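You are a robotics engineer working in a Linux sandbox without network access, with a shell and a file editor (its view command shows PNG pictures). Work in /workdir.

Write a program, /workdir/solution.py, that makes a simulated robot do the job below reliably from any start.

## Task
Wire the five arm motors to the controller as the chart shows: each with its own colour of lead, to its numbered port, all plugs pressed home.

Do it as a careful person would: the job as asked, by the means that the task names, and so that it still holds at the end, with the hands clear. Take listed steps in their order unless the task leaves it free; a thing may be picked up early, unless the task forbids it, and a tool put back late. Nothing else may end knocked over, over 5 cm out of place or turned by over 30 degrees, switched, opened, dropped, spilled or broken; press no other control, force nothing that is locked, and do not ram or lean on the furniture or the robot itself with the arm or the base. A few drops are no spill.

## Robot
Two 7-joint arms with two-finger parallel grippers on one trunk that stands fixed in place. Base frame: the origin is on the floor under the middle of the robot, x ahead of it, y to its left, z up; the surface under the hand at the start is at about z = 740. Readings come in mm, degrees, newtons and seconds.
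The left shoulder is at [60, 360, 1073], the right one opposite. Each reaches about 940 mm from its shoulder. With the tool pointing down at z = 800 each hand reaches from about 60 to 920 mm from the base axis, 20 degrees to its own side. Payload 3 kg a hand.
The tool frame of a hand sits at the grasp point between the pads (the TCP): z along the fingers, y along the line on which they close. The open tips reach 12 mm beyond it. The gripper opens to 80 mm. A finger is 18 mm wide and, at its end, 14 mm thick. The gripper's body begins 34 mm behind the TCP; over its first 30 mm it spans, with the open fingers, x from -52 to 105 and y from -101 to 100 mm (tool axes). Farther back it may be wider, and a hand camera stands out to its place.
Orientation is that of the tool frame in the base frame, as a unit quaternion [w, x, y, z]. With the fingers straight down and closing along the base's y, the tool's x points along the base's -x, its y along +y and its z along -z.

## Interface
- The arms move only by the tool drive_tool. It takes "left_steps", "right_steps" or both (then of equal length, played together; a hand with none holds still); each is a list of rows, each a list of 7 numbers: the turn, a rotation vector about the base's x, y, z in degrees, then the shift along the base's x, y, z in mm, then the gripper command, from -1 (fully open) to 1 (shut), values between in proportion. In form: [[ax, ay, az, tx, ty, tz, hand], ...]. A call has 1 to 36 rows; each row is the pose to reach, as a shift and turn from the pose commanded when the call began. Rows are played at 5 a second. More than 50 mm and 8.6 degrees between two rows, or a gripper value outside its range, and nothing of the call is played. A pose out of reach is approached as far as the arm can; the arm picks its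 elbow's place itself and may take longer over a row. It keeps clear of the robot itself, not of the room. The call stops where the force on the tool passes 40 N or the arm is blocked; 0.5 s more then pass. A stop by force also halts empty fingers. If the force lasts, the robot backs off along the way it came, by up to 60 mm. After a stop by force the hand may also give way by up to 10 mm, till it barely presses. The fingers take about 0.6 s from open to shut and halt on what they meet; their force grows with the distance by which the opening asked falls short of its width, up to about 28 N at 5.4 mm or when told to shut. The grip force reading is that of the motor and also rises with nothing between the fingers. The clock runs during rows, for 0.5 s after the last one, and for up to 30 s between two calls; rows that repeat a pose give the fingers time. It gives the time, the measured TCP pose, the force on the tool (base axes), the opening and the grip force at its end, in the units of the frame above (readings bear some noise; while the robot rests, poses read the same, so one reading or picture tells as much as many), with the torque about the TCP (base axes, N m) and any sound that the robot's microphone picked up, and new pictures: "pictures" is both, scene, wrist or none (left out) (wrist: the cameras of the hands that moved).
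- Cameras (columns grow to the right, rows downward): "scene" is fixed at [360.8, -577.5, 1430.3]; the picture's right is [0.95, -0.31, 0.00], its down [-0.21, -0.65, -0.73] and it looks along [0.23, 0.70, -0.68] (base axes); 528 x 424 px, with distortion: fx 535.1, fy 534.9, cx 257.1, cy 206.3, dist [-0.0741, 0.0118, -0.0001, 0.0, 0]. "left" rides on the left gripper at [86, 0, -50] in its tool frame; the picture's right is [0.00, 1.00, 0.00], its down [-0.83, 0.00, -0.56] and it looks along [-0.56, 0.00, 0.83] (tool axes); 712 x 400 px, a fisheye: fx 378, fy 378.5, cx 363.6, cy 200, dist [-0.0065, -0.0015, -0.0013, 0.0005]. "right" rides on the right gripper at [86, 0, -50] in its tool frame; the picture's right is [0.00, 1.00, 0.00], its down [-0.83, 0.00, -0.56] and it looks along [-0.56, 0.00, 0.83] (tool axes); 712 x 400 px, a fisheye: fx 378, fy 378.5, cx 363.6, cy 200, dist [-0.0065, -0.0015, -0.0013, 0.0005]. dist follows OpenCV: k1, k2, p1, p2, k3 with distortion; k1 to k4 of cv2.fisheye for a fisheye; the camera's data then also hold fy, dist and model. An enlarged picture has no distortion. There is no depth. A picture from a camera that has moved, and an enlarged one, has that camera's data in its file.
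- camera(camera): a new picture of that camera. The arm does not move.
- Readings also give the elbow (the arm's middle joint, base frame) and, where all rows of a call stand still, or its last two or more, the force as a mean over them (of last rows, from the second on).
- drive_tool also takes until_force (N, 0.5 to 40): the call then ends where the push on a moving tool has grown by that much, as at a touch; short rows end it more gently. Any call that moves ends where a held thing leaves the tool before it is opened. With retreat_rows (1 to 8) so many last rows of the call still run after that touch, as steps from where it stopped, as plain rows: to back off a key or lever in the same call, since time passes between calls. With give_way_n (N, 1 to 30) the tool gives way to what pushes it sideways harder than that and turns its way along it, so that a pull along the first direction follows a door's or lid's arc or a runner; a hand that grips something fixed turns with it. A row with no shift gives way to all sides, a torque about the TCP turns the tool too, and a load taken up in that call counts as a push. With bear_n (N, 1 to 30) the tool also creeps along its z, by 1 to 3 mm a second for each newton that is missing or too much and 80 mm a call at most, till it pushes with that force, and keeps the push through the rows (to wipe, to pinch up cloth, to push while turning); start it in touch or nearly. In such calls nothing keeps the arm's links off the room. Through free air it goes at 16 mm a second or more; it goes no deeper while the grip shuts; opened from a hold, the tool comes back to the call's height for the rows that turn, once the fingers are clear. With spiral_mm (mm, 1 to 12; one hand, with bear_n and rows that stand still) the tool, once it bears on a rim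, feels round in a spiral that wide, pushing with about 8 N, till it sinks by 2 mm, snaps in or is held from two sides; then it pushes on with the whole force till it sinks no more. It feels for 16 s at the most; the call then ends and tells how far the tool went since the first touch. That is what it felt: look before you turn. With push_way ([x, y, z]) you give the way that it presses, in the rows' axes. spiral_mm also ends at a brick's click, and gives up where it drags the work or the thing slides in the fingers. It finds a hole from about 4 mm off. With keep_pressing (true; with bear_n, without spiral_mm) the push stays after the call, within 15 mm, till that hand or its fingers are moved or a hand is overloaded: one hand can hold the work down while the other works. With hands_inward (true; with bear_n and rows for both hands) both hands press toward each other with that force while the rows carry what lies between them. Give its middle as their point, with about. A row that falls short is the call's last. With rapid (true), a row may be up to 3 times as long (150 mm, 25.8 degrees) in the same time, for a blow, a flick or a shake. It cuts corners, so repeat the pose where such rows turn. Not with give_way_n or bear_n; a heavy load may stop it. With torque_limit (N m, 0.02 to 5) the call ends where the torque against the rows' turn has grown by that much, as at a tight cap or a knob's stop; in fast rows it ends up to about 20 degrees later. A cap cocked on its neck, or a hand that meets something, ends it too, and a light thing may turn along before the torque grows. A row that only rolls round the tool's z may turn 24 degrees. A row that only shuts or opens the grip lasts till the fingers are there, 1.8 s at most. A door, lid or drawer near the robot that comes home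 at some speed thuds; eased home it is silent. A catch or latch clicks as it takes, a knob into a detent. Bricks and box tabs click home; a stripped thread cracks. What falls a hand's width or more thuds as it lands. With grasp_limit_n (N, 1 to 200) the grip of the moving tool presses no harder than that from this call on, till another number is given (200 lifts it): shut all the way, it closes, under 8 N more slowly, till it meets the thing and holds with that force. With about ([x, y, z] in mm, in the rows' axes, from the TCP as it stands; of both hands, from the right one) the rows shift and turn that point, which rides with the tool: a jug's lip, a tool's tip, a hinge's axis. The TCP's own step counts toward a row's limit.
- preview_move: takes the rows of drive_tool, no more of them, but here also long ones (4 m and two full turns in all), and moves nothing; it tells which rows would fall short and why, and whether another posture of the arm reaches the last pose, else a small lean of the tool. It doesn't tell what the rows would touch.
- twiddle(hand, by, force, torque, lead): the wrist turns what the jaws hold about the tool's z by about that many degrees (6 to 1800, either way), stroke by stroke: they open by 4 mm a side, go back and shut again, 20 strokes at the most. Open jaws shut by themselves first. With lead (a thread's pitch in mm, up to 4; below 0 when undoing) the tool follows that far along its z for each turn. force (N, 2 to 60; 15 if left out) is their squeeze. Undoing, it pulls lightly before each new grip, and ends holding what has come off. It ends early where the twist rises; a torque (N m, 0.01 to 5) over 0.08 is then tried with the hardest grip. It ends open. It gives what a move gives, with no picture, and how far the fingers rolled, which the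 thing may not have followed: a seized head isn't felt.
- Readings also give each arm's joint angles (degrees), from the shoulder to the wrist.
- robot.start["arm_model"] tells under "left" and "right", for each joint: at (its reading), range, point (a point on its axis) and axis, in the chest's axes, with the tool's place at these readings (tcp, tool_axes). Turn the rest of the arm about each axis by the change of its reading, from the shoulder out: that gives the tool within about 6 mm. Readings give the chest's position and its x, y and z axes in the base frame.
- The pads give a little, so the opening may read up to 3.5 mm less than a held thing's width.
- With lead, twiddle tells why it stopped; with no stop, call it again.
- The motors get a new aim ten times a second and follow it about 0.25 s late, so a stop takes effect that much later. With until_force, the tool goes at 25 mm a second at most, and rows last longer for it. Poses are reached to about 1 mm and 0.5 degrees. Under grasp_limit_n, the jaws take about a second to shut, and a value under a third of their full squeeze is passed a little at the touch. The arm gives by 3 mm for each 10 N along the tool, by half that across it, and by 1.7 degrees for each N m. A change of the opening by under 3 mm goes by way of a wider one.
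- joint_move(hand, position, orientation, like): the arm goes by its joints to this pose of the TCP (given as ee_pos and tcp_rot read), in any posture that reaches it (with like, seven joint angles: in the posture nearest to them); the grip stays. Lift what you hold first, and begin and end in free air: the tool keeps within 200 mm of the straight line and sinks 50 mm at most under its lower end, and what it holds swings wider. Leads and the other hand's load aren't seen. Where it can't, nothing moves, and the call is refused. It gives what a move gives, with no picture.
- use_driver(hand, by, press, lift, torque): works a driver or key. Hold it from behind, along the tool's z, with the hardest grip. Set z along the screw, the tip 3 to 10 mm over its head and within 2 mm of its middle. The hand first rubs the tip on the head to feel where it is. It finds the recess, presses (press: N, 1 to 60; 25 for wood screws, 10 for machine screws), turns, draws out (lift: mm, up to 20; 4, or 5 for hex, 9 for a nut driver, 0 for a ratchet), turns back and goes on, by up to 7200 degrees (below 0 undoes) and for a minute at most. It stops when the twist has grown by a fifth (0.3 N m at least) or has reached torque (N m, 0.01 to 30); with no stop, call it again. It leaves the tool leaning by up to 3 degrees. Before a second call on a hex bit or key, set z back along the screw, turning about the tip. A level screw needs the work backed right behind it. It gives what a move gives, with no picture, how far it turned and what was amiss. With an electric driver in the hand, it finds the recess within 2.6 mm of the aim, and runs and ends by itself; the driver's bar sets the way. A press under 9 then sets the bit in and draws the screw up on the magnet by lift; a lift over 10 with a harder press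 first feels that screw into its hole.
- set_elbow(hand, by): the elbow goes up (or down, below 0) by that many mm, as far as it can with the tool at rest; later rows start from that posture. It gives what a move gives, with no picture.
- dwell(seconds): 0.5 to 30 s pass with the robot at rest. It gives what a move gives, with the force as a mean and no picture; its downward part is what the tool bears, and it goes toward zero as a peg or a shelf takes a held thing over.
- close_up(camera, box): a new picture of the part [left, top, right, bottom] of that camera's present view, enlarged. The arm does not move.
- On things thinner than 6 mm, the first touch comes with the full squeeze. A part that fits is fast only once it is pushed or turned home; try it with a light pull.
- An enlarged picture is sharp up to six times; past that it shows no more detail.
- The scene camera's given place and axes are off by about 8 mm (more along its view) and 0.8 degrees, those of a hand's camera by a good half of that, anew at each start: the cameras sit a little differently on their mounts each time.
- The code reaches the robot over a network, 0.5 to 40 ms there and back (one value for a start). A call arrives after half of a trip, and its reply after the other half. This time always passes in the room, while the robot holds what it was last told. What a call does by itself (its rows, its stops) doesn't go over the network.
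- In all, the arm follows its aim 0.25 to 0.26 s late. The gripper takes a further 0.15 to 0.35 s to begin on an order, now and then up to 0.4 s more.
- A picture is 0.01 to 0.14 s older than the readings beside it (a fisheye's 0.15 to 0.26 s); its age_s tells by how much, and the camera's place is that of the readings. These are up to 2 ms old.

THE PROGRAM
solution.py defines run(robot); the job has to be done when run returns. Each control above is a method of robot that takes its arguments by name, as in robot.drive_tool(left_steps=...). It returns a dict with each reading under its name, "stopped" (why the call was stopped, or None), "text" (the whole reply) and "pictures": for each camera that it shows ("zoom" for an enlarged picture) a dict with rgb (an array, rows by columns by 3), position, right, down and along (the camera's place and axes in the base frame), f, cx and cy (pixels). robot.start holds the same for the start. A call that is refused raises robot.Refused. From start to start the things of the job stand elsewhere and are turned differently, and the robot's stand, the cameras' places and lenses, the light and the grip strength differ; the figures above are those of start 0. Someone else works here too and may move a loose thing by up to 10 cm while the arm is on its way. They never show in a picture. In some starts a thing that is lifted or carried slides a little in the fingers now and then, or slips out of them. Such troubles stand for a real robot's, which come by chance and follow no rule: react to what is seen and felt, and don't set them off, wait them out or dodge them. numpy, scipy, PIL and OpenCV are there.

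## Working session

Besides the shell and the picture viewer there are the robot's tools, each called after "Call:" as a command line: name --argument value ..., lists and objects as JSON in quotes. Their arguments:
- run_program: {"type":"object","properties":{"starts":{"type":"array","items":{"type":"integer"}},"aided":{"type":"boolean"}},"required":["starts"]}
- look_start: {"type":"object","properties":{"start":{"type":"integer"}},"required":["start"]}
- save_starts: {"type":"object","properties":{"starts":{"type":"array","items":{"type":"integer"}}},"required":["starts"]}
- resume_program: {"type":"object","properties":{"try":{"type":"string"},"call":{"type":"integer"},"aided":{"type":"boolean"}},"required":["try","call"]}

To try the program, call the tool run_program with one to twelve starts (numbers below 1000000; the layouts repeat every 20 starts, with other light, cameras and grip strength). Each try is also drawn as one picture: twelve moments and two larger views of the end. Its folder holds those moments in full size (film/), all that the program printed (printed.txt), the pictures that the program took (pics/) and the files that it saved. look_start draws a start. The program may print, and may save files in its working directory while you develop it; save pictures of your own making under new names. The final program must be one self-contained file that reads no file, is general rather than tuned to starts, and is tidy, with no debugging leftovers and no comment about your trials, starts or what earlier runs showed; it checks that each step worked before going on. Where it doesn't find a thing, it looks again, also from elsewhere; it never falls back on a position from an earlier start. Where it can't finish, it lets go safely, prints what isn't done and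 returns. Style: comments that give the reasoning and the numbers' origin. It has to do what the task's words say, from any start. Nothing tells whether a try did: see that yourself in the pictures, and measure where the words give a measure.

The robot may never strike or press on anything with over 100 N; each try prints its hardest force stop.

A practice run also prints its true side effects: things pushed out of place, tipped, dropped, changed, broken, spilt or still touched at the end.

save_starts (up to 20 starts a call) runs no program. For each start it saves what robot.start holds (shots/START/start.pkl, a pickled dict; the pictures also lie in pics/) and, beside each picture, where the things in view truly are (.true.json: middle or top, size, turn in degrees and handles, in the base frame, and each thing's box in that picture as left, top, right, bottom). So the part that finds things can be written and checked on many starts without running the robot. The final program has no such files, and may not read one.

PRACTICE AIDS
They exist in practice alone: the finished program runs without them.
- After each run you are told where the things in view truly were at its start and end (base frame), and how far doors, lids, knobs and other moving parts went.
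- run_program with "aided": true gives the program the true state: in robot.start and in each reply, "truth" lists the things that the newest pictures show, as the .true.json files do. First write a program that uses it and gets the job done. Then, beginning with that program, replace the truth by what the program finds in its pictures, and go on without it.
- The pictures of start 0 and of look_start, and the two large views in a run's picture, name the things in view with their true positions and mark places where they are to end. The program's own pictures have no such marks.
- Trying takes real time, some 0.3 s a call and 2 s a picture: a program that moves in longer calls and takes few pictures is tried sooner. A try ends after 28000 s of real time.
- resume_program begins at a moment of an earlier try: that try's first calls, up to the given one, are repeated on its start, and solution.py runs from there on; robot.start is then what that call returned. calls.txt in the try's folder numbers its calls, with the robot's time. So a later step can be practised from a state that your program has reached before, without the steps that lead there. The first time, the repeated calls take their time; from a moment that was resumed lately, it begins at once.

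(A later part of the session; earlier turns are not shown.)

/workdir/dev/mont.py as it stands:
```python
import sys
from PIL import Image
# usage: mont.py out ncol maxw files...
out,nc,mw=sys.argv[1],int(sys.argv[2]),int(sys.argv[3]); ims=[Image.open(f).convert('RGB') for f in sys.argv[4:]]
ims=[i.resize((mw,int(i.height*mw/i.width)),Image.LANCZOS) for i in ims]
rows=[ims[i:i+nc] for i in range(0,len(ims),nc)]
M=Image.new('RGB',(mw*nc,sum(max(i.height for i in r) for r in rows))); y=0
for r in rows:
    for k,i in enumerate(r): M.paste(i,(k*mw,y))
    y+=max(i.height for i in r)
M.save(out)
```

```bash
cd /workdir; ls; ls dev; cat dev/base.py; cat dev/kin.py
```

```text
dev
m.png
m2.png
m_left0.png
m_left1.png
m_right0.png
m_right1.png
m_scene0.png
m_scene1.png
pics
runs
shots
solution.py
start0
base.py
e1.py
e2.py
e3.py
e4.py
e5.py
kin.py
mont.py
obs_004_start0.pkl
obs_004_start20.pkl
t.py
t2.py
t3.py
import numpy as np, cv2, pickle, time
from scipy.spatial.transform import Rotation as Rot
np.set_printoptions(precision=2, suppress=True, linewidth=200)
DOWN = np.diag([-1.0, 1.0, -1.0])
def rz(d): return Rot.from_euler('z', d, degrees=True).as_matrix()
def ry(d): return Rot.from_euler('y', d, degrees=True).as_matrix()
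def rx(d): return Rot.from_euler('x', d, degrees=True).as_matrix()
def qmat(q): return Rot.from_quat([q[1], q[2], q[3], q[0]]).as_matrix()
def matq(R):
    q = Rot.from_matrix(R).as_quat(); return [float(q[3]), float(q[0]), float(q[1]), float(q[2])]
class Bot:
    def __init__(s, robot):
        s.r = robot; s.last = robot.start; s.grip = {h: 1 - robot.start[h + '_gripper_width'] / 40 for h in ('left', 'right')}
        for h in s.grip:
            s.grip[h] = 1.0 if robot.start[h + '_grasp_force'] > 8 else float(np.clip(s.grip[h], -1, 1))
        s.saved = {}
    def pose(s, h): return np.array(s.last[h + '_ee_pos'], float), qmat(s.last[h + '_tcp_rot'])
    def move(s, h, p=None, R=None, grip=None, step=30, turn=6, hold=0, **kw):
        if not hasattr(s, 'cmd'): s.cmd = {k: s.pose(k) for k in ('left', 'right')}
        p0, R0 = s.cmd[h]
        p = p0 if p is None else np.array(p, float); R = R0 if R is None else R
        if grip is not None: s.grip[h] = grip
        rv = Rot.from_matrix(R @ R0.T).as_rotvec(degrees=True); d = p - p0
        n = max(1, int(np.ceil(max(np.linalg.norm(d) / step, np.linalg.norm(rv) / turn))))
        if n + hold > 36:
            f = 30 / n
            s.move(h, p0 + d * f, Rot.from_rotvec(rv * f, degrees=True).as_matrix() @ R0, None, step * 1.01, turn * 1.01, **kw)
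            if s.last['stopped']: return s.last
            return s.move(h, p, R, None, step, turn, hold, **kw)
        rows = [[*map(float, rv * min(k, n) / n), *map(float, d * min(k, n) / n), s.grip[h]] for k in range(1, n + 1 + hold)]
        s.last = s.r.drive_tool(**{h + '_steps': rows}, **kw); s.cmd[h] = p, R
        extra = [l for l in s.last['text'].split('\n') if not l.startswith(('time_s', 'left', 'right', 'chest'))]
        if extra: print('   NOTE', extra)
        if s.last['stopped'] or 'bear_n' in kw or 'give_way_n' in kw: s.cmd[h] = s.pose(h)
        return s.last
    def plugs(s, col, cam='scene'):
        r = s.r.camera(camera=cam)
        o = [(np.array(t['centre']), t.get('yaw'), t.get('tilt')) for t in r['truth'] if t['name'] == col + ' plug']
        print('   plugs', o); return o
    def save(s, name, rep):
        pickle.dump(rep, open(name + '.pkl', 'wb'))
        for c, p in rep['pictures'].items():
            cv2.imwrite(f'{name}_{c}.png', p['rgb'][..., ::-1])
        return rep
    def show(s, h, tag=''):
        l = s.last
        print(tag, 't', l['time_s'], l[h + '_ee_pos'], 'e', s.pose(h)[0] - s.cmd[h][0], 'F', l[h + '_ft_force'], 'M', l[h + '_moment'], 'w', l[h + '_gripper_width'], l[h + '_grasp_force'], 'q', np.round(l[h + '_joint angles']).astype(int))
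def opening(mm): return 1 - mm / 40
def project(c, P):
    P = np.asarray(P, float); M = np.array([c['right'], c['down'], c['along']], float)
    X = (P - c['position']) @ M.T; fy = c.get('fy', c['f'])
    if c.get('model') == 'fisheye':
        r = np.hypot(X[..., 0], X[..., 1]) + 1e-9; t = np.arctan2(r, X[..., 2]); k = c['dist']
        s = t * (1 + k[0] * t**2 + k[1] * t**4 + k[2] * t**6 + k[3] * t**8) / r
    else:
        s = 1 / X[..., 2]
        if c.get('model') == 'radial':
            r2 = (X[..., 0]**2 + X[..., 1]**2) * s * s; s = s * (1 + c['dist'][0] * r2 + c['dist'][1] * r2 * r2)
    return np.stack([c['cx'] + c['f'] * X[..., 0] * s, c['cy'] + fy * X[..., 1] * s], -1)
def rays(c, uv):
    uv = np.asarray(uv, float); x = (uv[..., 0] - c['cx']) / c['f']; y = (uv[..., 1] - c['cy']) / c.get('fy', c['f'])
    if c.get('model') == 'fisheye':
        d = np.hypot(x, y) + 1e-9; t = d.copy(); k = c['dist']
        for _ in range(6): t = d / (1 + k[0] * t**2 + k[1] * t**4 + k[2] * t**6 + k[3] * t**8)
        X = np.stack([x / d * np.sin(t), y / d * np.sin(t), np.cos(t)], -1)
    else: X = np.stack([x, y, np.ones_like(x)], -1)
    X = X @ np.array([c['right'], c['down'], c['along']], float)
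    return X / np.linalg.norm(X, axis=-1, keepdims=True)
def on_plane(c, uv, z):
    d = rays(c, uv); return c['position'] + d * ((z - c['position'][2]) / d[..., 2])[..., None]
def triang(obs):
    A = np.zeros((3, 3)); B = np.zeros(3)
    for c, uv in obs:
        d = rays(c, uv); M = np.eye(3) - np.outer(d, d); A += M; B += M @ c['position']
    return np.linalg.solve(A, B)
def settle(b, h, p, R=None, tol=.3, n=6, verbose=False):
    for i in range(n):
        q, Q = b.pose(h); e = np.array(p) - q
        er = np.zeros(3) if R is None else Rot.from_matrix(R @ Q.T).as_rotvec(degrees=True)
        if verbose: print('   settle', i, e, er)
        if np.abs(e).max() < tol and np.abs(er).max() < .3: break
        b.move(h, b.cmd[h][0] + e, Rot.from_rotvec(er, degrees=True).as_matrix() @ b.cmd[h][1])
def which():
    import os, re
    m = re.findall(r'start(\d+)', os.getcwd()); print(os.getcwd())
    return int(m[-1]) if m else None
CAM = np.array([86, 0, -50.]); Z = np.array([0, 0, 1.])
def grasp_R(a, th, side):
    t = np.radians(th)
    z = -np.cos(t) * Z + np.sin(t) * a; x = side * (np.cos(t) * a + np.sin(t) * Z)
    return np.column_stack([x, np.cross(z, x), z])
class Chain:
    def __init__(s, start, h):
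        m = start['arm_model'][h]; C = np.array(start['chest axes'], float).T; c = np.array(start['chest position'], float)
        s.at = np.array(m['at']); s.lo, s.hi = np.array(m['range'], float).T
        s.pt = np.array(m['point']) @ C.T + c; s.ax = np.array(m['axis']) @ C.T; s.ax /= np.linalg.norm(s.ax, axis=1)[:, None]
        s.tcp = C @ m['tcp'] + c; s.R = C @ np.array(m['tool_axes']).T
    def fk(s, q):
        Rs = Rot.from_rotvec(s.ax * np.radians(q - s.at)[:, None]).as_matrix(); R = np.eye(3); t = np.zeros(3); P = []; A = []
        for i in range(7):
            P.append(R @ s.pt[i] + t); A.append(R @ s.ax[i]); t = t + R @ (s.pt[i] - Rs[i] @ s.pt[i]); R = R @ Rs[i]
        return R @ s.tcp + t, R @ s.R, np.array(P), np.array(A)
    def ik(s, p, R, q, n=60):
        q = np.array(q, float)
        for _ in range(n):
            pp, RR, P, A = s.fk(q); e = np.r_[(p - pp) / 300, Rot.from_matrix(R @ RR.T).as_rotvec()]
            if np.linalg.norm(e) < 1e-3: return q
            J = np.vstack([np.cross(A, pp - P).T / 300, A.T])
            for _ in range(2):
                d = np.degrees(J.T @ np.linalg.solve(J @ J.T + 2e-3 * np.eye(6), e))
                J = J * ~(((q >= s.hi) & (d > 0)) | ((q <= s.lo) & (d < 0)))
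            q = np.clip(q + d * min(1, 25 / np.abs(d).max()), s.lo, s.hi)
        return None
```

```bash
cd /workdir; cat dev/e5.py; ls runs; ls runs/006*; cat shots/0/pics/000_scene.true.json | head -80
```

```text
def fine(b):
    h = 'left'
    for p, R in (([690, 100, 900], DOWN), ([581, 0, 900], ry(-50) @ DOWN)):
        b.move(h, p, R); b.show(h)
        b.last = b.r.dwell(seconds=1); b.show(h, 'dwell')
        settle(b, h, p, R, tol=.15, verbose=True)
        for k in range(3):
            b.move(h, b.cmd[h][0] - [0, 0, 5], step=2); print('   down', b.pose(h)[0] - p)
    b.move(h, [550, 300, 1000], DOWN)
    # fingertips toward each other
    R2 = rz(90) @ ry(-90) @ DOWN
    b.move('left', [520, 60, 1000], rz(-90) @ DOWN, grip=opening(17))
    b.move('right', [520, -80, 975], R2, grip=1); b.show('right'); b.show('left')
    for y in (0, 20, 30, 35):
        b.move('right', [520, y, 980], step=10, until_force=5); b.show('right')
    b.move('right', [520, 15, 988], step=10, until_force=5); b.show('right')
    b.move('right', [520, 36, 988], step=5, until_force=5); b.show('right')
def insert(b):
    h = 'left'
    yaw = np.radians(-14); a = np.array([np.sin(yaw), -np.cos(yaw), 0])
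    R = grasp_R(a, 45, 1); g = np.array([641, 288, 746.]) - 12 * a + [0, 0, 9.5]
    b.move(h, g + [0, 0, 60], R, grip=opening(30), step=45, turn=8)
    b.move(h, g + [0, 0, 4], R); settle(b, h, g, R, tol=.5)
    b.move(h, grip=1, hold=2); b.show(h); P = b.plugs('red', h)
    b.move(h, g + [0, 0, 250], R, step=45)
    R = ry(-45) @ DOWN
    b.move(h, [572, 164, 1000], R, step=45, turn=8); b.move(h, [572, 164, 830], R, step=45)
    settle(b, h, [571.3, 164, 821], R); b.show(h); b.plugs('red', h)
    b.save('a', b.r.close_up(camera=h, box=[280, 220, 450, 390]))
    for k in range(12):
        b.move(h, b.cmd[h][0] - [0, 0, 1.5], hold=2); b.show(h)
        if b.last['left_ft_force'][2] > 22: break
    b.plugs('red', h); b.save('b', b.r.close_up(camera=h, box=[280, 220, 450, 390]))
    for k in range(10):
        b.move(h, b.cmd[h][0] + [0, 0, 2], hold=2); b.show(h)
    b.plugs('red', h)
def run(robot):
    b = Bot(robot); t = time.time(); w = which()
    (fine if w == 20 else insert)(b); print(time.time() - t)
002_start0
003_start0
004_start0
004_start20
005_start0
006_start0
006_start20
runs/006_start0:
a.pkl
a_zoom.png
b.pkl
b_zoom.png
calls.txt
film
film.png
pics
printed.txt
solution.py

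runs/006_start20:
calls.txt
film
film.png
pics
printed.txt
solution.py
{"time_s": 0.0, "things": [{"name": "red motor lead", "centre": [683.0, 361.0, 743.0], "corners": [[646.0, 309.0, 746.0], [689.0, 298.0, 746.0], [710.0, 397.0, 742.0], [680.0, 408.0, 742.0]], "top_z": 746.0, "box": [249, 124, 272, 151]}, {"name": "red plug", "centre": [641.0, 288.0, 746.0], "size": [17.0, 12.0, 32.0], "yaw": -14.0, "tilt": 90, "foot_top_z": [740.0, 752.0], "box": [248, 151, 256, 164]}, {"name": "red plug", "centre": [684.0, 277.0, 746.0], "size": [17.0, 12.0, 32.0], "yaw": -15.0, "tilt": 90, "foot_top_z": [740.0, 752.0], "box": [268, 150, 277, 164]}, {"name": "yellow motor lead", "centre": [700.0, -257.0, 743.0], "corners": [[654.0, -212.0, 746.0], [705.0, -304.0, 742.0], [733.0, -291.0, 742.0], [693.0, -193.0, 746.0]], "top_z": 746.0, "box": [363, 338, 440, 404]}, {"name": "yellow plug", "centre": [644.0, -192.0, 746.0], "size": [17.0, 12.0, 32.0], "yaw": 26.0, "tilt": 90, "foot_top_z": [740.0, 752.0], "box": [340, 337, 365, 358]}, {"name": "yellow plug", "centre": [684.0, -173.0, 746.0], "size": [17.0, 12.0, 32.0], "yaw": 26.0, "tilt": 90, "foot_top_z": [740.0, 752.0], "box": [359, 320, 383, 340]}, {"name": "green motor lead", "centre": [502.0, 362.0, 743.0], "corners": [[472.0, 395.0, 742.0], [503.0, 298.0, 746.0], [544.0, 314.0, 746.0], [505.0, 408.0, 742.0]], "top_z": 746.0, "box": [162, 139, 203, 167]}, {"name": "green plug", "centre": [510.0, 278.0, 746.0], "size": [17.0, 12.0, 32.0], "yaw": 21.0, "tilt": 90, "foot_top_z": [740.0, 752.0], "box": [184, 166, 199, 179]}, {"name": "green plug", "centre": [551.0, 293.0, 746.0], "size": [17.0, 12.0, 32.0], "yaw": 20.0, "tilt": 90, "foot_top_z": [740.0, 752.0], "box": [202, 158, 216, 170]}, {"name": "blue motor lead", "centre": [529.0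, -159.0, 743.0], "corners": [[477.0, -122.0, 746.0], [543.0, -205.0, 742.0], [566.0, -186.0, 742.0], [513.0, -97.0, 746.0]], "top_z": 746.0, "box": [231, 318, 302, 376]}, {"name": "blue plug", "centre": [465.0, -104.0, 746.0], "size": [17.0, 12.0, 32.0], "yaw": 35.0, "tilt": 90, "foot_top_z": [740.0, 752.0], "box": [209, 321, 232, 341]}, {"name": "blue plug", "centre": [501.0, -79.0, 746.0], "size": [17.0, 12.0, 32.0], "yaw": 35.0, "tilt": 90, "foot_top_z": [740.0, 752.0], "box": [227, 304, 250, 321]}, {"name": "white motor lead", "centre": [779.0, 315.0, 743.0], "corners": [[752.0, 351.0, 742.0], [772.0, 251.0, 746.0], [814.0, 262.0, 746.0], [786.0, 360.0, 742.0]], "top_z": 746.0}, {"name": "white plug", "centre": [777.0, 230.0, 746.0], "size": [17.0, 12.0, 32.0], "yaw": 14.0, "tilt": 90, "foot_top_z": [740.0, 752.0]}, {"name": "white plug", "centre": [820.0, 241.0, 746.0], "size": [17.0, 12.0, 32.0], "yaw": 14.0, "tilt": 90, "foot_top_z": [740.0, 752.0]}, {"name": "wiring chart", "centre": [859.0, -21.0, 873.0], "size": [420.0, 193.0, 265.0], "yaw": -90.0, "tilt": 0, "foot_top_z": [740.0, 1005.0], "box": [329, 48, 531, 349]}]}
```

View /workdir/start0/pics/000_scene.png

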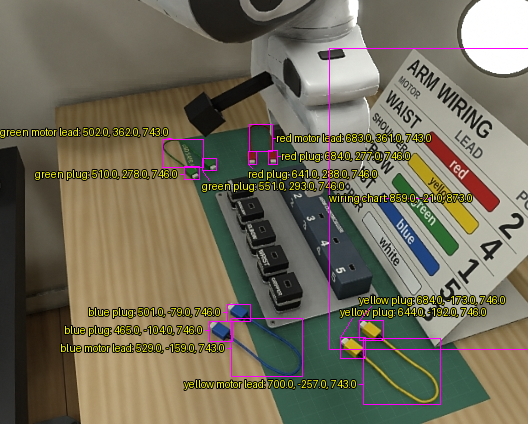

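```bash
cd /workdir; python dev/mont.py m.png 2 600 runs/006_start0/a_zoom.png runs/006_start0/b_zoom.png start0/pics/000_left.png start0/pics/000_right.png; python -c "
import pickle,numpy as np
s=pickle.load(open('shots/0/start.pkl','rb'))
print(s.keys())
for h in ('left','right'):
    m=s['arm_model'][h]
    print(h,m['range'],m['at'],m['point'],m['axis'])
"; ls runs/005_start0 runs/005_start0/pics
```

```text
dict_keys(['stopped', 'text', 'time_s', 'left_ee_pos', 'left_tcp_rot', 'left_ft_force', 'left_moment', 'left_gripper_width', 'left_grasp_force', 'left_joint angles', 'left_elbow', 'right_ee_pos', 'right_tcp_rot', 'right_ft_force', 'right_moment', 'right_gripper_width', 'right_grasp_force', 'right_joint angles', 'right_elbow', 'chest position', 'chest axes', 'pictures', 'arm_model'])
left [[-164.0, 164.0], [-99.0, 99.0], [-164.0, 164.0], [6.0, 174.0], [-164.0, 164.0], [-33.0, 179.0], [-209.0, 119.0]] [0.09, -4.18, 1.91, 126.29, 0.16, 57.89, 1.93] [[60.0, 360.0, 0.0], [60.0, 360.0, 0.0], [37.0, 360.0, 315.2], [119.2, 357.2, 321.2], [488.1, 344.6, 187.0], [488.1, 344.6, 187.0], [576.0, 341.7, 80.0]] [[0.0, 0.0, -1.0], [0.0016, 1.0, 0.0], [0.0729, -0.0001, -0.9973], [0.0348, 0.9994, 0.0024], [-0.8466, 0.0282, 0.5315], [0.0333, 0.9994, 0.0], [-0.0001, 0.0, 1.0]]
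right [[-164.0, 164.0], [-99.0, 99.0], [-164.0, 164.0], [6.0, 174.0], [-164.0, 164.0], [-33.0, 179.0], [-209.0, 119.0]] [17.18, -5.0, 5.15, 119.9, 0.49, 65.08, 22.08] [[60.0, -360.0, 0.0], [60.0, -360.0, 0.0], [33.7, -368.1, 314.8], [109.7, -336.9, 322.0], [464.3, -192.1, 235.0], [464.3, -192.1, 235.0], [545.8, -159.0, 128.0]] [[0.0, 0.0, 1.0], [-0.2954, 0.9554, 0.0], [-0.0833, -0.0258, 0.9962], [-0.3796, 0.9251, -0.0078], [0.8403, 0.3412, -0.4213], [-0.3763, 0.9265, 0.0], [0.0, 0.0, -1.0]]
runs/005_start0:
a.pkl
a_left.png
b.pkl
b_zoom.png
c.pkl
c_zoom.png
calls.txt
d.pkl
d_left.png
e.pkl
e_left.png
f.pkl
f_right.png
film
film.png
pics
printed.txt
solution.py

runs/005_start0/pics:
000_left.json
000_left.png
000_right.json
000_right.png
000_scene.json
000_scene.png
010_left.json
010_left.png
015_right.json
015_right.png
016_zoom.json
016_zoom.png
020_right.json
020_right.png
022_right.json
022_right.png
025_right.json
025_right.png
027_right.json
027_right.png
029_right.json
029_right.png
031_right.json
031_right.png
034_right.json
034_right.png
035_zoom.json
035_zoom.png
038_left.json
038_left.png
041_right.json
041_right.png
042_left.json
042_left.png
043_right.json
043_right.png
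```

View /workdir/m.png

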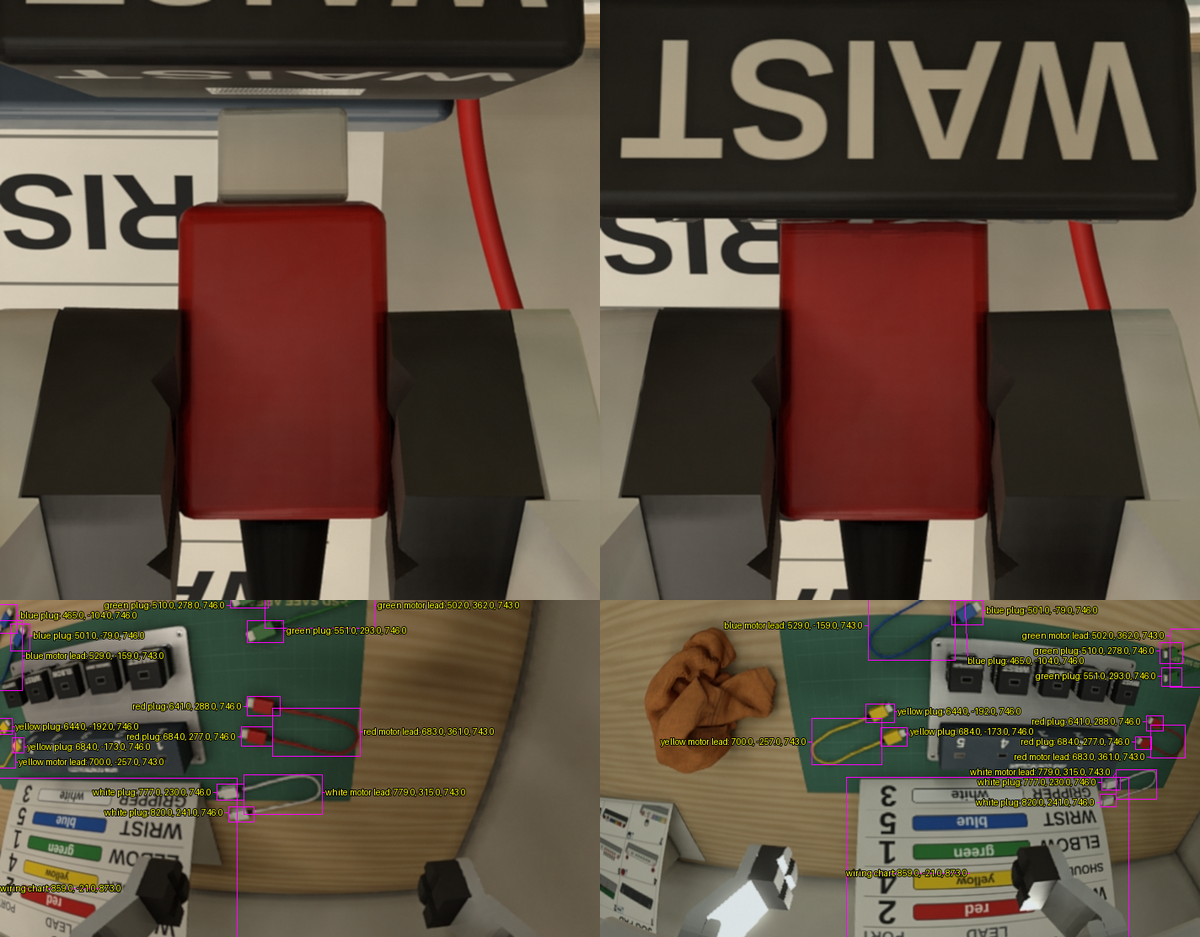

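```bash
cd /workdir; python dev/mont.py m.png 2 700 runs/005_start0/pics/010_left.png runs/005_start0/pics/015_right.png runs/005_start0/pics/016_zoom.png runs/005_start0/pics/020_right.png runs/005_start0/pics/025_right.png runs/005_start0/pics/035_zoom.png; cat runs/005_start0/printed.txt | cut -c1-220 | head -70
```

```text
 t 4.1 [540.5, -33.9, 886.5] e [ 0.5   0.39 -0.63] F [-0.4, 0.3, 0.3] M [0.01, -0.01, 0.0] w 80.0 0.3 q [  17   20   11  127   78   37 -130]
 t 8.2 [642.8, 298.1, 876.0] e [-0.62  0.4   1.  ] F [0.2, -0.6, 0.6] M [0.03, -0.03, 0.01] w 29.9 0.0 q [ -10   27   10  113   31   53 -127]
 t 9.6 [644.4, 294.7, 764.7] e [ 0.98 -3.   -0.3 ] F [0.1, 0.3, -0.2] M [0.01, 0.01, 0.01] w 29.9 0.1 q [ -10   41   11  109   32   44 -132]
   NOTE ["stopped in row 7 (left hand): the force on the tool changed by as much as was asked; the commanded pose now lies on the row's line, as far along as the tool got"]
 t 11.5 [644.6, 296.6, 755.1] e [0. 0. 0.] F [-0.8, -0.2, 0.6] M [-0.02, 0.0, -0.01] w 30.1 0.1 q [ -10   42   11  109   32   43 -132]
 t 12.2 [644.7, 296.6, 755.1] e [ 0.1  0.  -0.7] F [-0.8, -0.5, -0.4] M [0.01, 0.02, -0.01] w 29.8 0.1 q [ -10   42   11  109   32   43 -132]
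 t 13.8 [644.7, 296.6, 755.1] e [ 0.1  0.  -0.7] F [0.7, -0.1, 0.3] M [0.03, -0.03, -0.01] w 16.7 28.0 q [ -10   42   11  109   32   43 -132]
 t 17.1 [641.8, 298.7, 1035.5] e [-1.62  1.    0.5 ] F [0.4, 0.7, -0.1] M [-0.08, 0.03, -0.04] w 16.7 28.0 q [ -13   13   11  108   28   70 -118]
 t 21.3 [400.0, 166.4, 1029.5] e [ 0.   2.7 -0.5] F [0.3, 0.9, -0.9] M [-0.01, -0.03, 0.01] w 16.7 27.4 q [ -9 -31  38 150  22  58  12]
 t 23.4 [439.1, 165.3, 879.8] e [-0.9  1.6 -0.2] F [-0.8, 0.5, -0.5] M [-0.02, -0.02, 0.01] w 16.7 27.6 q [-20   1  47 152  -2  28  28]
 t 25.4 [525.7, 164.9, 797.7] e [-1.5  1.2  0.7] F [-0.4, 0.2, -0.5] M [0.02, -0.01, -0.02] w 16.7 28.1 q [-11  27  30 134 -32  26  46]
   plugs [(array([529., 165., 785.]), 90.0, 60), (array([351., 176., 756.]), 173.0, 31)]
 t 26.9 [526.5, 164.8, 797.3] e [-0.7  1.1  0.3] F [-0.8, -0.2, 0.0] M [-0.03, 0.0, -0.04] w 16.8 6.6 q [-11  28  30 134 -32  26  46]
 t 29.0 [534.3, 165.3, 797.0] e [-0.9  1.6  0. ] F [-1.2, 0.5, -0.1] M [0.01, 0.01, -0.02] w 16.8 6.7 q [-11  28  30 132 -32  26  45]
   plugs [(array([538., 165., 785.]), 90.0, 60), (array([337., 190., 746.]), -134.0, 90)]
 t 30.8 [538.4, 163.7, 799.1] e [-1.8  0.  -0.9] F [-0.3, -0.8, -0.3] M [-0.02, 0.05, -0.01] w 16.8 7.5 q [-11  28  30 132 -32  27  45]
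   plugs [(array([542., 164., 787.]), 90.0, 60), (array([337., 190., 746.]), -133.0, 90)]
 t 32.7 [545.0, 164.1, 804.5] e [-0.2  0.4  0.5] F [-3.3, 0.7, 0.4] M [0.01, 0.07, 0.0] w 16.9 5.9 q [-12  28  31 131 -31  28  44]
   plugs [(array([544., 164., 790.]), 90.0, 43), (array([336., 192., 747.]), -128.0, 83)]
 t 34.3 [548.4, 163.9, 803.7] e [-0.8  0.2 -0.3] F [-2.0, 0.9, 1.0] M [0.01, 0.08, -0.02] w 16.9 5.6 q [-12  29  30 130 -31  28  44]
   plugs [(array([546., 164., 789.]), 90.0, 35), (array([336., 194., 748.]), -126.0, 76)]
 t 35.7 [550.9, 163.9, 802.8] e [-1.3  0.2 -1.2] F [-2.3, -0.3, 0.3] M [0.01, 0.04, 0.01] w 16.9 6.0 q [-12  29  30 129 -31  28  44]
   plugs [(array([547., 164., 788.]), 90.0, 29), (array([336., 194., 748.]), -123.0, 74)]
 t 37.0 [552.5, 164.4, 803.8] e [-1.7  0.7 -0.2] F [-0.8, 0.6, 0.1] M [0.01, 0.03, -0.01] w 16.9 5.8 q [-12  29  30 129 -31  29  43]
   plugs [(array([548., 164., 789.]), 90.0, 25), (array([337., 195., 748.]), -120.0, 72)]
 t 38.4 [554.2, 164.4, 803.6] e [-2.   0.7 -0.4] F [-1.9, -0.4, 0.5] M [0.04, 0.06, -0.01] w 16.9 5.1 q [-12  29  30 129 -31  29  43]
   plugs [(array([548., 164., 789.]), 90.0, 21), (array([338., 196., 748.]), -118.0, 70)]
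 t 39.9 [554.6, 164.2, 803.7] e [-1.6  0.5 -0.3] F [-3.9, 0.2, 0.6] M [-0.01, 0.05, 0.01] w 16.6 27.9 q [-12  30  30 129 -31  29  43]
 t 41.4 [515.7, 165.5, 829.7] e [-1.5  1.8 -0.3] F [-0.5, 0.8, 0.4] M [0.01, -0.04, 0.0] w 16.6 28.2 q [-15  21  35 137 -26  28  42]
 t 43.8 [516.1, 163.6, 1008.2] e [-1.1 -0.1 -1.8] F [-0.3, 0.4, 0.3] M [-0.01, 0.0, -0.01] w 16.6 28.2 q [-22  -6  44 133   5  51  19]
   plugs [(array([510., 164., 993.]), 90.0, 20), (array([407., 197., 825.]), -133.0, 14)]
```

View /workdir/m.png

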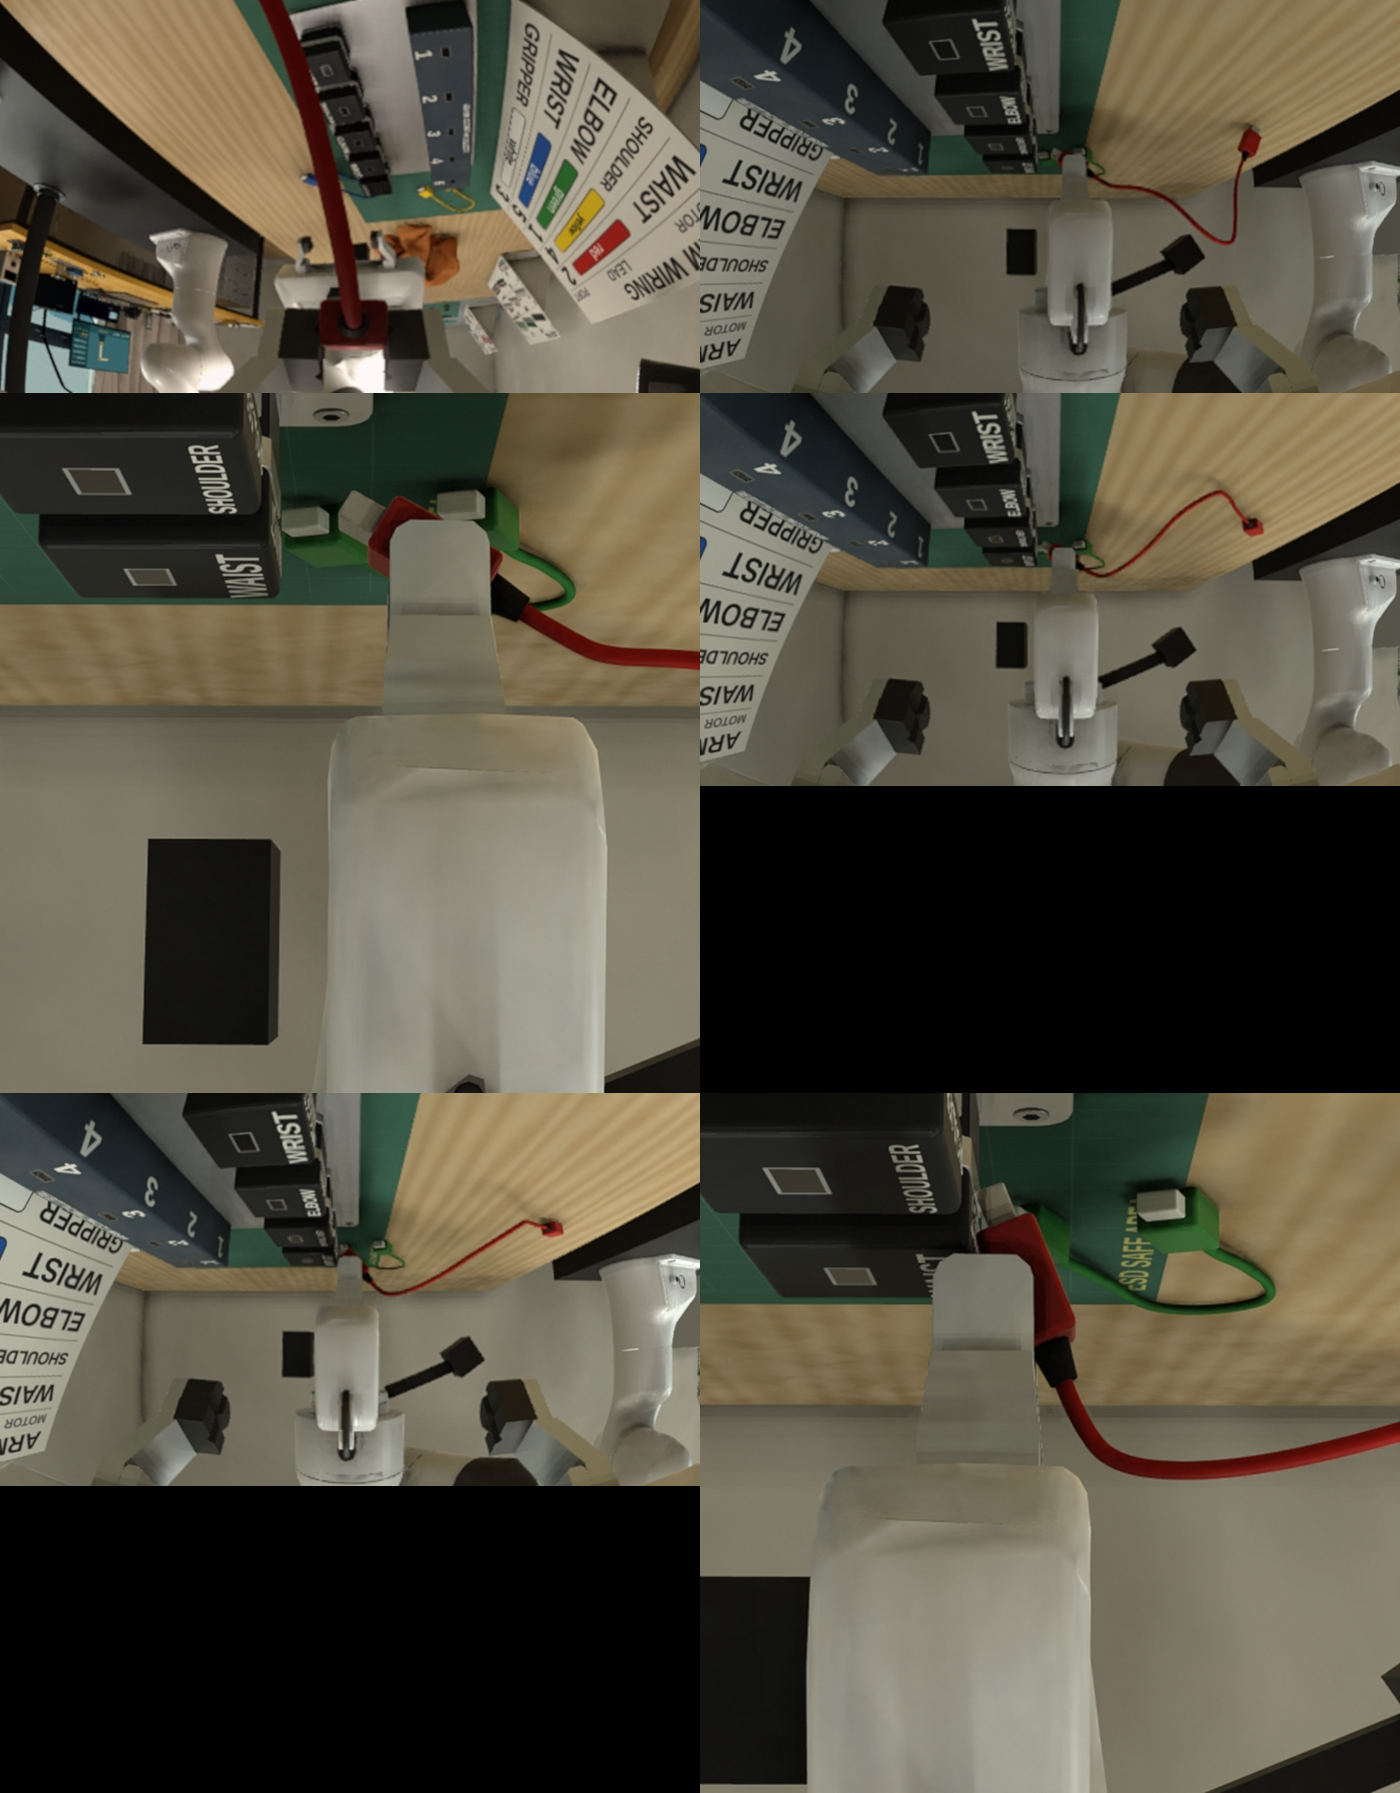

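```bash
cd /workdir; cat > dev/base2.py <<'EOF'
import numpy as np, cv2, pickle, time, os, re
from scipy.spatial.transform import Rotation as Rot
np.set_printoptions(precision=1, suppress=True, linewidth=200)
UP = np.array([0, 0, 1.]); HANDS = ('left', 'right'); SIDE = {'left': 1, 'right': -1}
OTHER = {'left': 'right', 'right': 'left'}
def turn(axis, d): return Rot.from_rotvec(np.asarray(axis, float) * d, degrees=True).as_matrix()
def heading(az): return np.array([np.cos(np.radians(az)), np.sin(np.radians(az)), 0])
def frame(x, z): return np.column_stack([x, np.cross(z, x), z])
def upright(az=180): return frame(heading(az), -UP)      # camera toward az
def level(az, pitch=0):
    t = np.radians(pitch); d = heading(az)
    return frame(-UP * np.cos(t) - d * np.sin(t), d * np.cos(t) - UP * np.sin(t))
def qmat(q): return Rot.from_quat([q[1], q[2], q[3], q[0]]).as_matrix()
def rotvec(R): return Rot.from_matrix(R).as_rotvec(degrees=True)
def which():
    m = re.findall(r'start(\d+)', os.getcwd()); return int(m[-1]) if m else None
class Bot:
    def __init__(s, robot):
        s.r = robot; s.last = robot.start; s.n = 0
        s.grip = {h: 1.0 if s.last[h + '_grasp_force'] > 8 else float(np.clip(1 - s.last[h + '_gripper_width'] / 40, -1, 1)) for h in HANDS}
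        s.cmd = {h: s.pose(h) for h in HANDS}
    def pose(s, h): return np.array(s.last[h + '_ee_pos'], float), qmat(s.last[h + '_tcp_rot'])
    def go(s, goals, step=40, deg=7, hold=0, ease=True, **kw):
        ways = {}
        for h, (p, R) in goals.items():
            p0, R0 = s.cmd[h]; p = p0 if p is None else np.asarray(p, float); R = R0 if R is None else R
            ways[h] = p0, R0, p - p0, rotvec(R @ R0.T)
        n = max(max(np.linalg.norm(d) / step, np.linalg.norm(v) / deg) for _, _, d, v in ways.values())
        sp = np.ones(max(1, int(np.ceil(n))))
        if ease and n > 1: sp = np.r_[.25, .6, sp[1:], .6, .25]
        fs = np.r_[np.cumsum(sp) / sp.sum(), np.ones(hold)]; f0 = 0
        for k in range(0, len(fs), 36):
            part = fs[k:k + 36]
            rows = {h + '_steps': [[*map(float, v * (f - f0)), *map(float, d * (f - f0)), s.grip[h]] for f in part] for h, (_, _, d, v) in ways.items()}
            s.last = s.r.drive_tool(**rows, **kw); f0 = part[-1]
            for h, (p0, R0, d, v) in ways.items(): s.cmd[h] = p0 + d * f0, turn(v, f0) @ R0
            extra = [l for l in s.last['text'].split('\n') if not l.startswith(('time_s', 'left', 'right', 'chest', 'truth'))]
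            if extra: print('   NOTE', extra)
            if s.last['stopped'] or 'bear_n' in kw:
                for h in ways: s.cmd[h] = s.pose(h)
                break
        return s.last
    def move(s, h, p=None, R=None, **kw): return s.go({h: (p, R)}, **kw)
    def jaws(s, h, mm, hold=0):
        s.grip[h] = 1 - mm / 40; return s.move(h, hold=hold)
    def settle(s, h, p, R, tol=.5):
        for i in range(4):
            q, Q = s.pose(h); e = p - q; er = rotvec(R @ Q.T)
            if np.abs(e).max() < tol and np.abs(er).max() < .6: break
            s.move(h, s.cmd[h][0] + e, turn(er, 1) @ s.cmd[h][1])
    def plugs(s, col, r=None):
        r = r or s.r.camera(camera='scene')
        o = [(np.array(t['centre']), t.get('yaw'), t.get('tilt')) for t in r.get('truth', []) if t['name'] == col + ' plug']
        print('   plugs', r['time_s'], [(list(map(int, a)), b, c) for a, b, c in o]); return o
    def keep(s, name, rep):
        s.n += 1; pickle.dump(rep, open(f'{s.n:02d}{name}.pkl', 'wb')); return rep
    def zoom(s, h, P, name, mm=45):
        p, R = s.pose(h); X = R.T @ (P - p) - [86, 0, -50]
        X = np.array([X[1], X @ [-.83, 0, -.56], X @ [-.56, 0, .83]]); r = np.hypot(*X[:2]); t = np.arctan2(r, X[2])
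        u = np.array([360, 200]) + 378 * t * X[:2] / r; w = min(195, 378 * mm / np.linalg.norm(X))
        u = np.clip(u, w, np.array([712, 400]) - w)
        return s.keep(name, s.r.close_up(camera=h, box=[int(u[0] - w), int(u[1] - w), int(u[0] + w), int(u[1] + w)]))
    def show(s, h, tag=''):
        l = s.last
        print(tag, h[0], 't', l['time_s'], l[h + '_ee_pos'], 'e', s.pose(h)[0] - s.cmd[h][0], 'F', l[h + '_ft_force'], 'w', l[h + '_gripper_width'], l[h + '_grasp_force'], 'q', np.round(l[h + '_joint angles']).astype(int))
EOF
cat > dev/e6.py <<'EOF'
def take_hanging(b, M, col, guess):
    s = -SIDE[M]; az = 90 * s; R = level(az)
    b.grip[M] = 1 - 50 / 40
    b.move(M, guess - 90 * R[:, 2], R); b.show(M, 'look')
    r = b.keep('hang', b.r.camera(camera=M))
    for k in range(8):
        o = b.plugs(col, r); r = b.r.dwell(seconds=.5)
        if 'truth' not in r: break
    P, yaw, tilt = min(o, key=lambda t: t[0][2])
    b.zoom(M, P, 'hangz')
    yaw = (yaw + 90) % 180 - 90; R = level(az + np.clip(yaw, -30, 30))
    g = P - 8 * UP - 2 * R[:, 2]
    b.move(M, g - 40 * R[:, 2], R); b.settle(M, g - 40 * R[:, 2], R); b.plugs(col, b.zoom(M, P, 'hangz'))
    b.move(M, b.cmd[M][0] + 40 * R[:, 2], step=15); b.settle(M, g, R)
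    b.jaws(M, 0); b.show(M, 'took'); b.plugs(col, b.zoom(M, P, 'held', 30))
def regrip(b, C, col, flip):
    M = OTHER[C]; p, Q = b.pose(M); a = Q[:, 0]
    front = p + 2 * Q[:, 2]; R = frame(Q[:, 2] * flip, a); g = front - 23 * a
    b.grip[C] = 1 - 34 / 40
    pre = g - 70 * a - 40 * Q[:, 2] * 0
    b.move(C, pre + 60 * UP, R); b.move(C, pre, R); b.settle(C, pre, R); b.show(C, 'pre'); b.plugs(col, b.zoom(C, front, 'rear'))
    b.keep('pre', b.r.camera(camera='scene'))
    b.move(C, b.cmd[C][0] + g - pre, step=15, until_force=5); b.settle(C, g, R); b.show(C, 'at')
    b.jaws(C, 0); b.show(C, 'both'); b.show(M)
    b.keep('both', b.r.camera(camera='scene'))
    b.jaws(M, 34); b.move(M, p - 50 * Q[:, 2], step=20)
    b.plugs(col, b.zoom(C, front, 'inC', 30)); b.zoom(M, front, 'inC_M', 30)
def insert(b, C, col, xy):
    R = upright(); top = np.r_[xy, 790 + 23.]
    b.move(C, top + 20 * UP, R, step=20); b.settle(C, top + 20 * UP, R, .4); b.show(C, 'over'); b.plugs(col, b.zoom(C, top - 20 * UP, 'over', 30))
    b.move(C, b.cmd[C][0] - 23 * UP, step=3, until_force=16); b.show(C, 'in'); b.plugs(col, b.zoom(C, top - 20 * UP, 'in', 30))
def run(robot):
    b = Bot(robot); t0 = time.time(); col = 'red'; C = 'left'; M = 'right'; s = 1
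    port = np.array([689.7, 101.7]); motor = np.array([580.7, 163.7])
    yaw = -14; a = heading(yaw - 90); R = frame(-a, -UP); g = np.array([641, 288, 753.]) - 5 * a
    b.grip[C] = 1 - 30 / 40
    b.go({C: (g + 60 * UP, R), M: ([420, -200, 900], level(90))}); b.move(C, g + 4 * UP); b.settle(C, g, R)
    b.jaws(C, 0); b.show(C, 'pick')
    b.move(C, g + 320 * UP, step=30); b.move(C, [420, -40, 1120], upright(90), step=30); b.show(C, 'up')
    take_hanging(b, M, col, np.array([420, 45, 890.]))
    b.go({M: ([420, 0, 950], level(90, 35)), C: ([420, 110, 1090], None)}, step=20)
    b.keep('rel', b.r.camera(camera='scene'))
    b.jaws(C, 40); b.move(C, [420, 120, 1130])
    b.plugs(col)
    regrip(b, C, col, 1)
    b.go({C: ([420, -40, 1070], upright(90)), M: ([420, -130, 890], level(90))}, step=25)
    take_hanging(b, M, col, np.array([420, 55, 890.]))
    b.keep('two', b.r.camera(camera='scene'))
    wait = np.r_[port - 165 * heading(25), 880]
    b.go({C: (np.r_[port, 980], upright()), M: (wait + [0, 0, 40], level(55, 35))}, step=20); b.show(M, 'wait')
    b.go({C: (np.r_[port, 870], upright()), M: (wait, None)}, step=20); b.show(M, 'wait')
    b.keep('wait', b.r.camera(camera='scene'))
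    insert(b, C, col, port)
    b.jaws(C, 30); b.move(C, np.r_[port, 1000], step=25); b.show(C, 'left')
    b.keep('one', b.r.camera(camera='scene'))
    regrip(b, C, col, -1)
    b.move(M, [430, -180, 950], level(90, 35))
    b.move(C, np.r_[motor, 880], upright(), step=25)
    insert(b, C, col, motor)
    b.jaws(C, 30); b.move(C, np.r_[motor, 1000], step=25); b.plugs(col)
    print(time.time() - t0)
EOF
cat dev/base2.py dev/e6.py > solution.py
```

```text
(no output)
```

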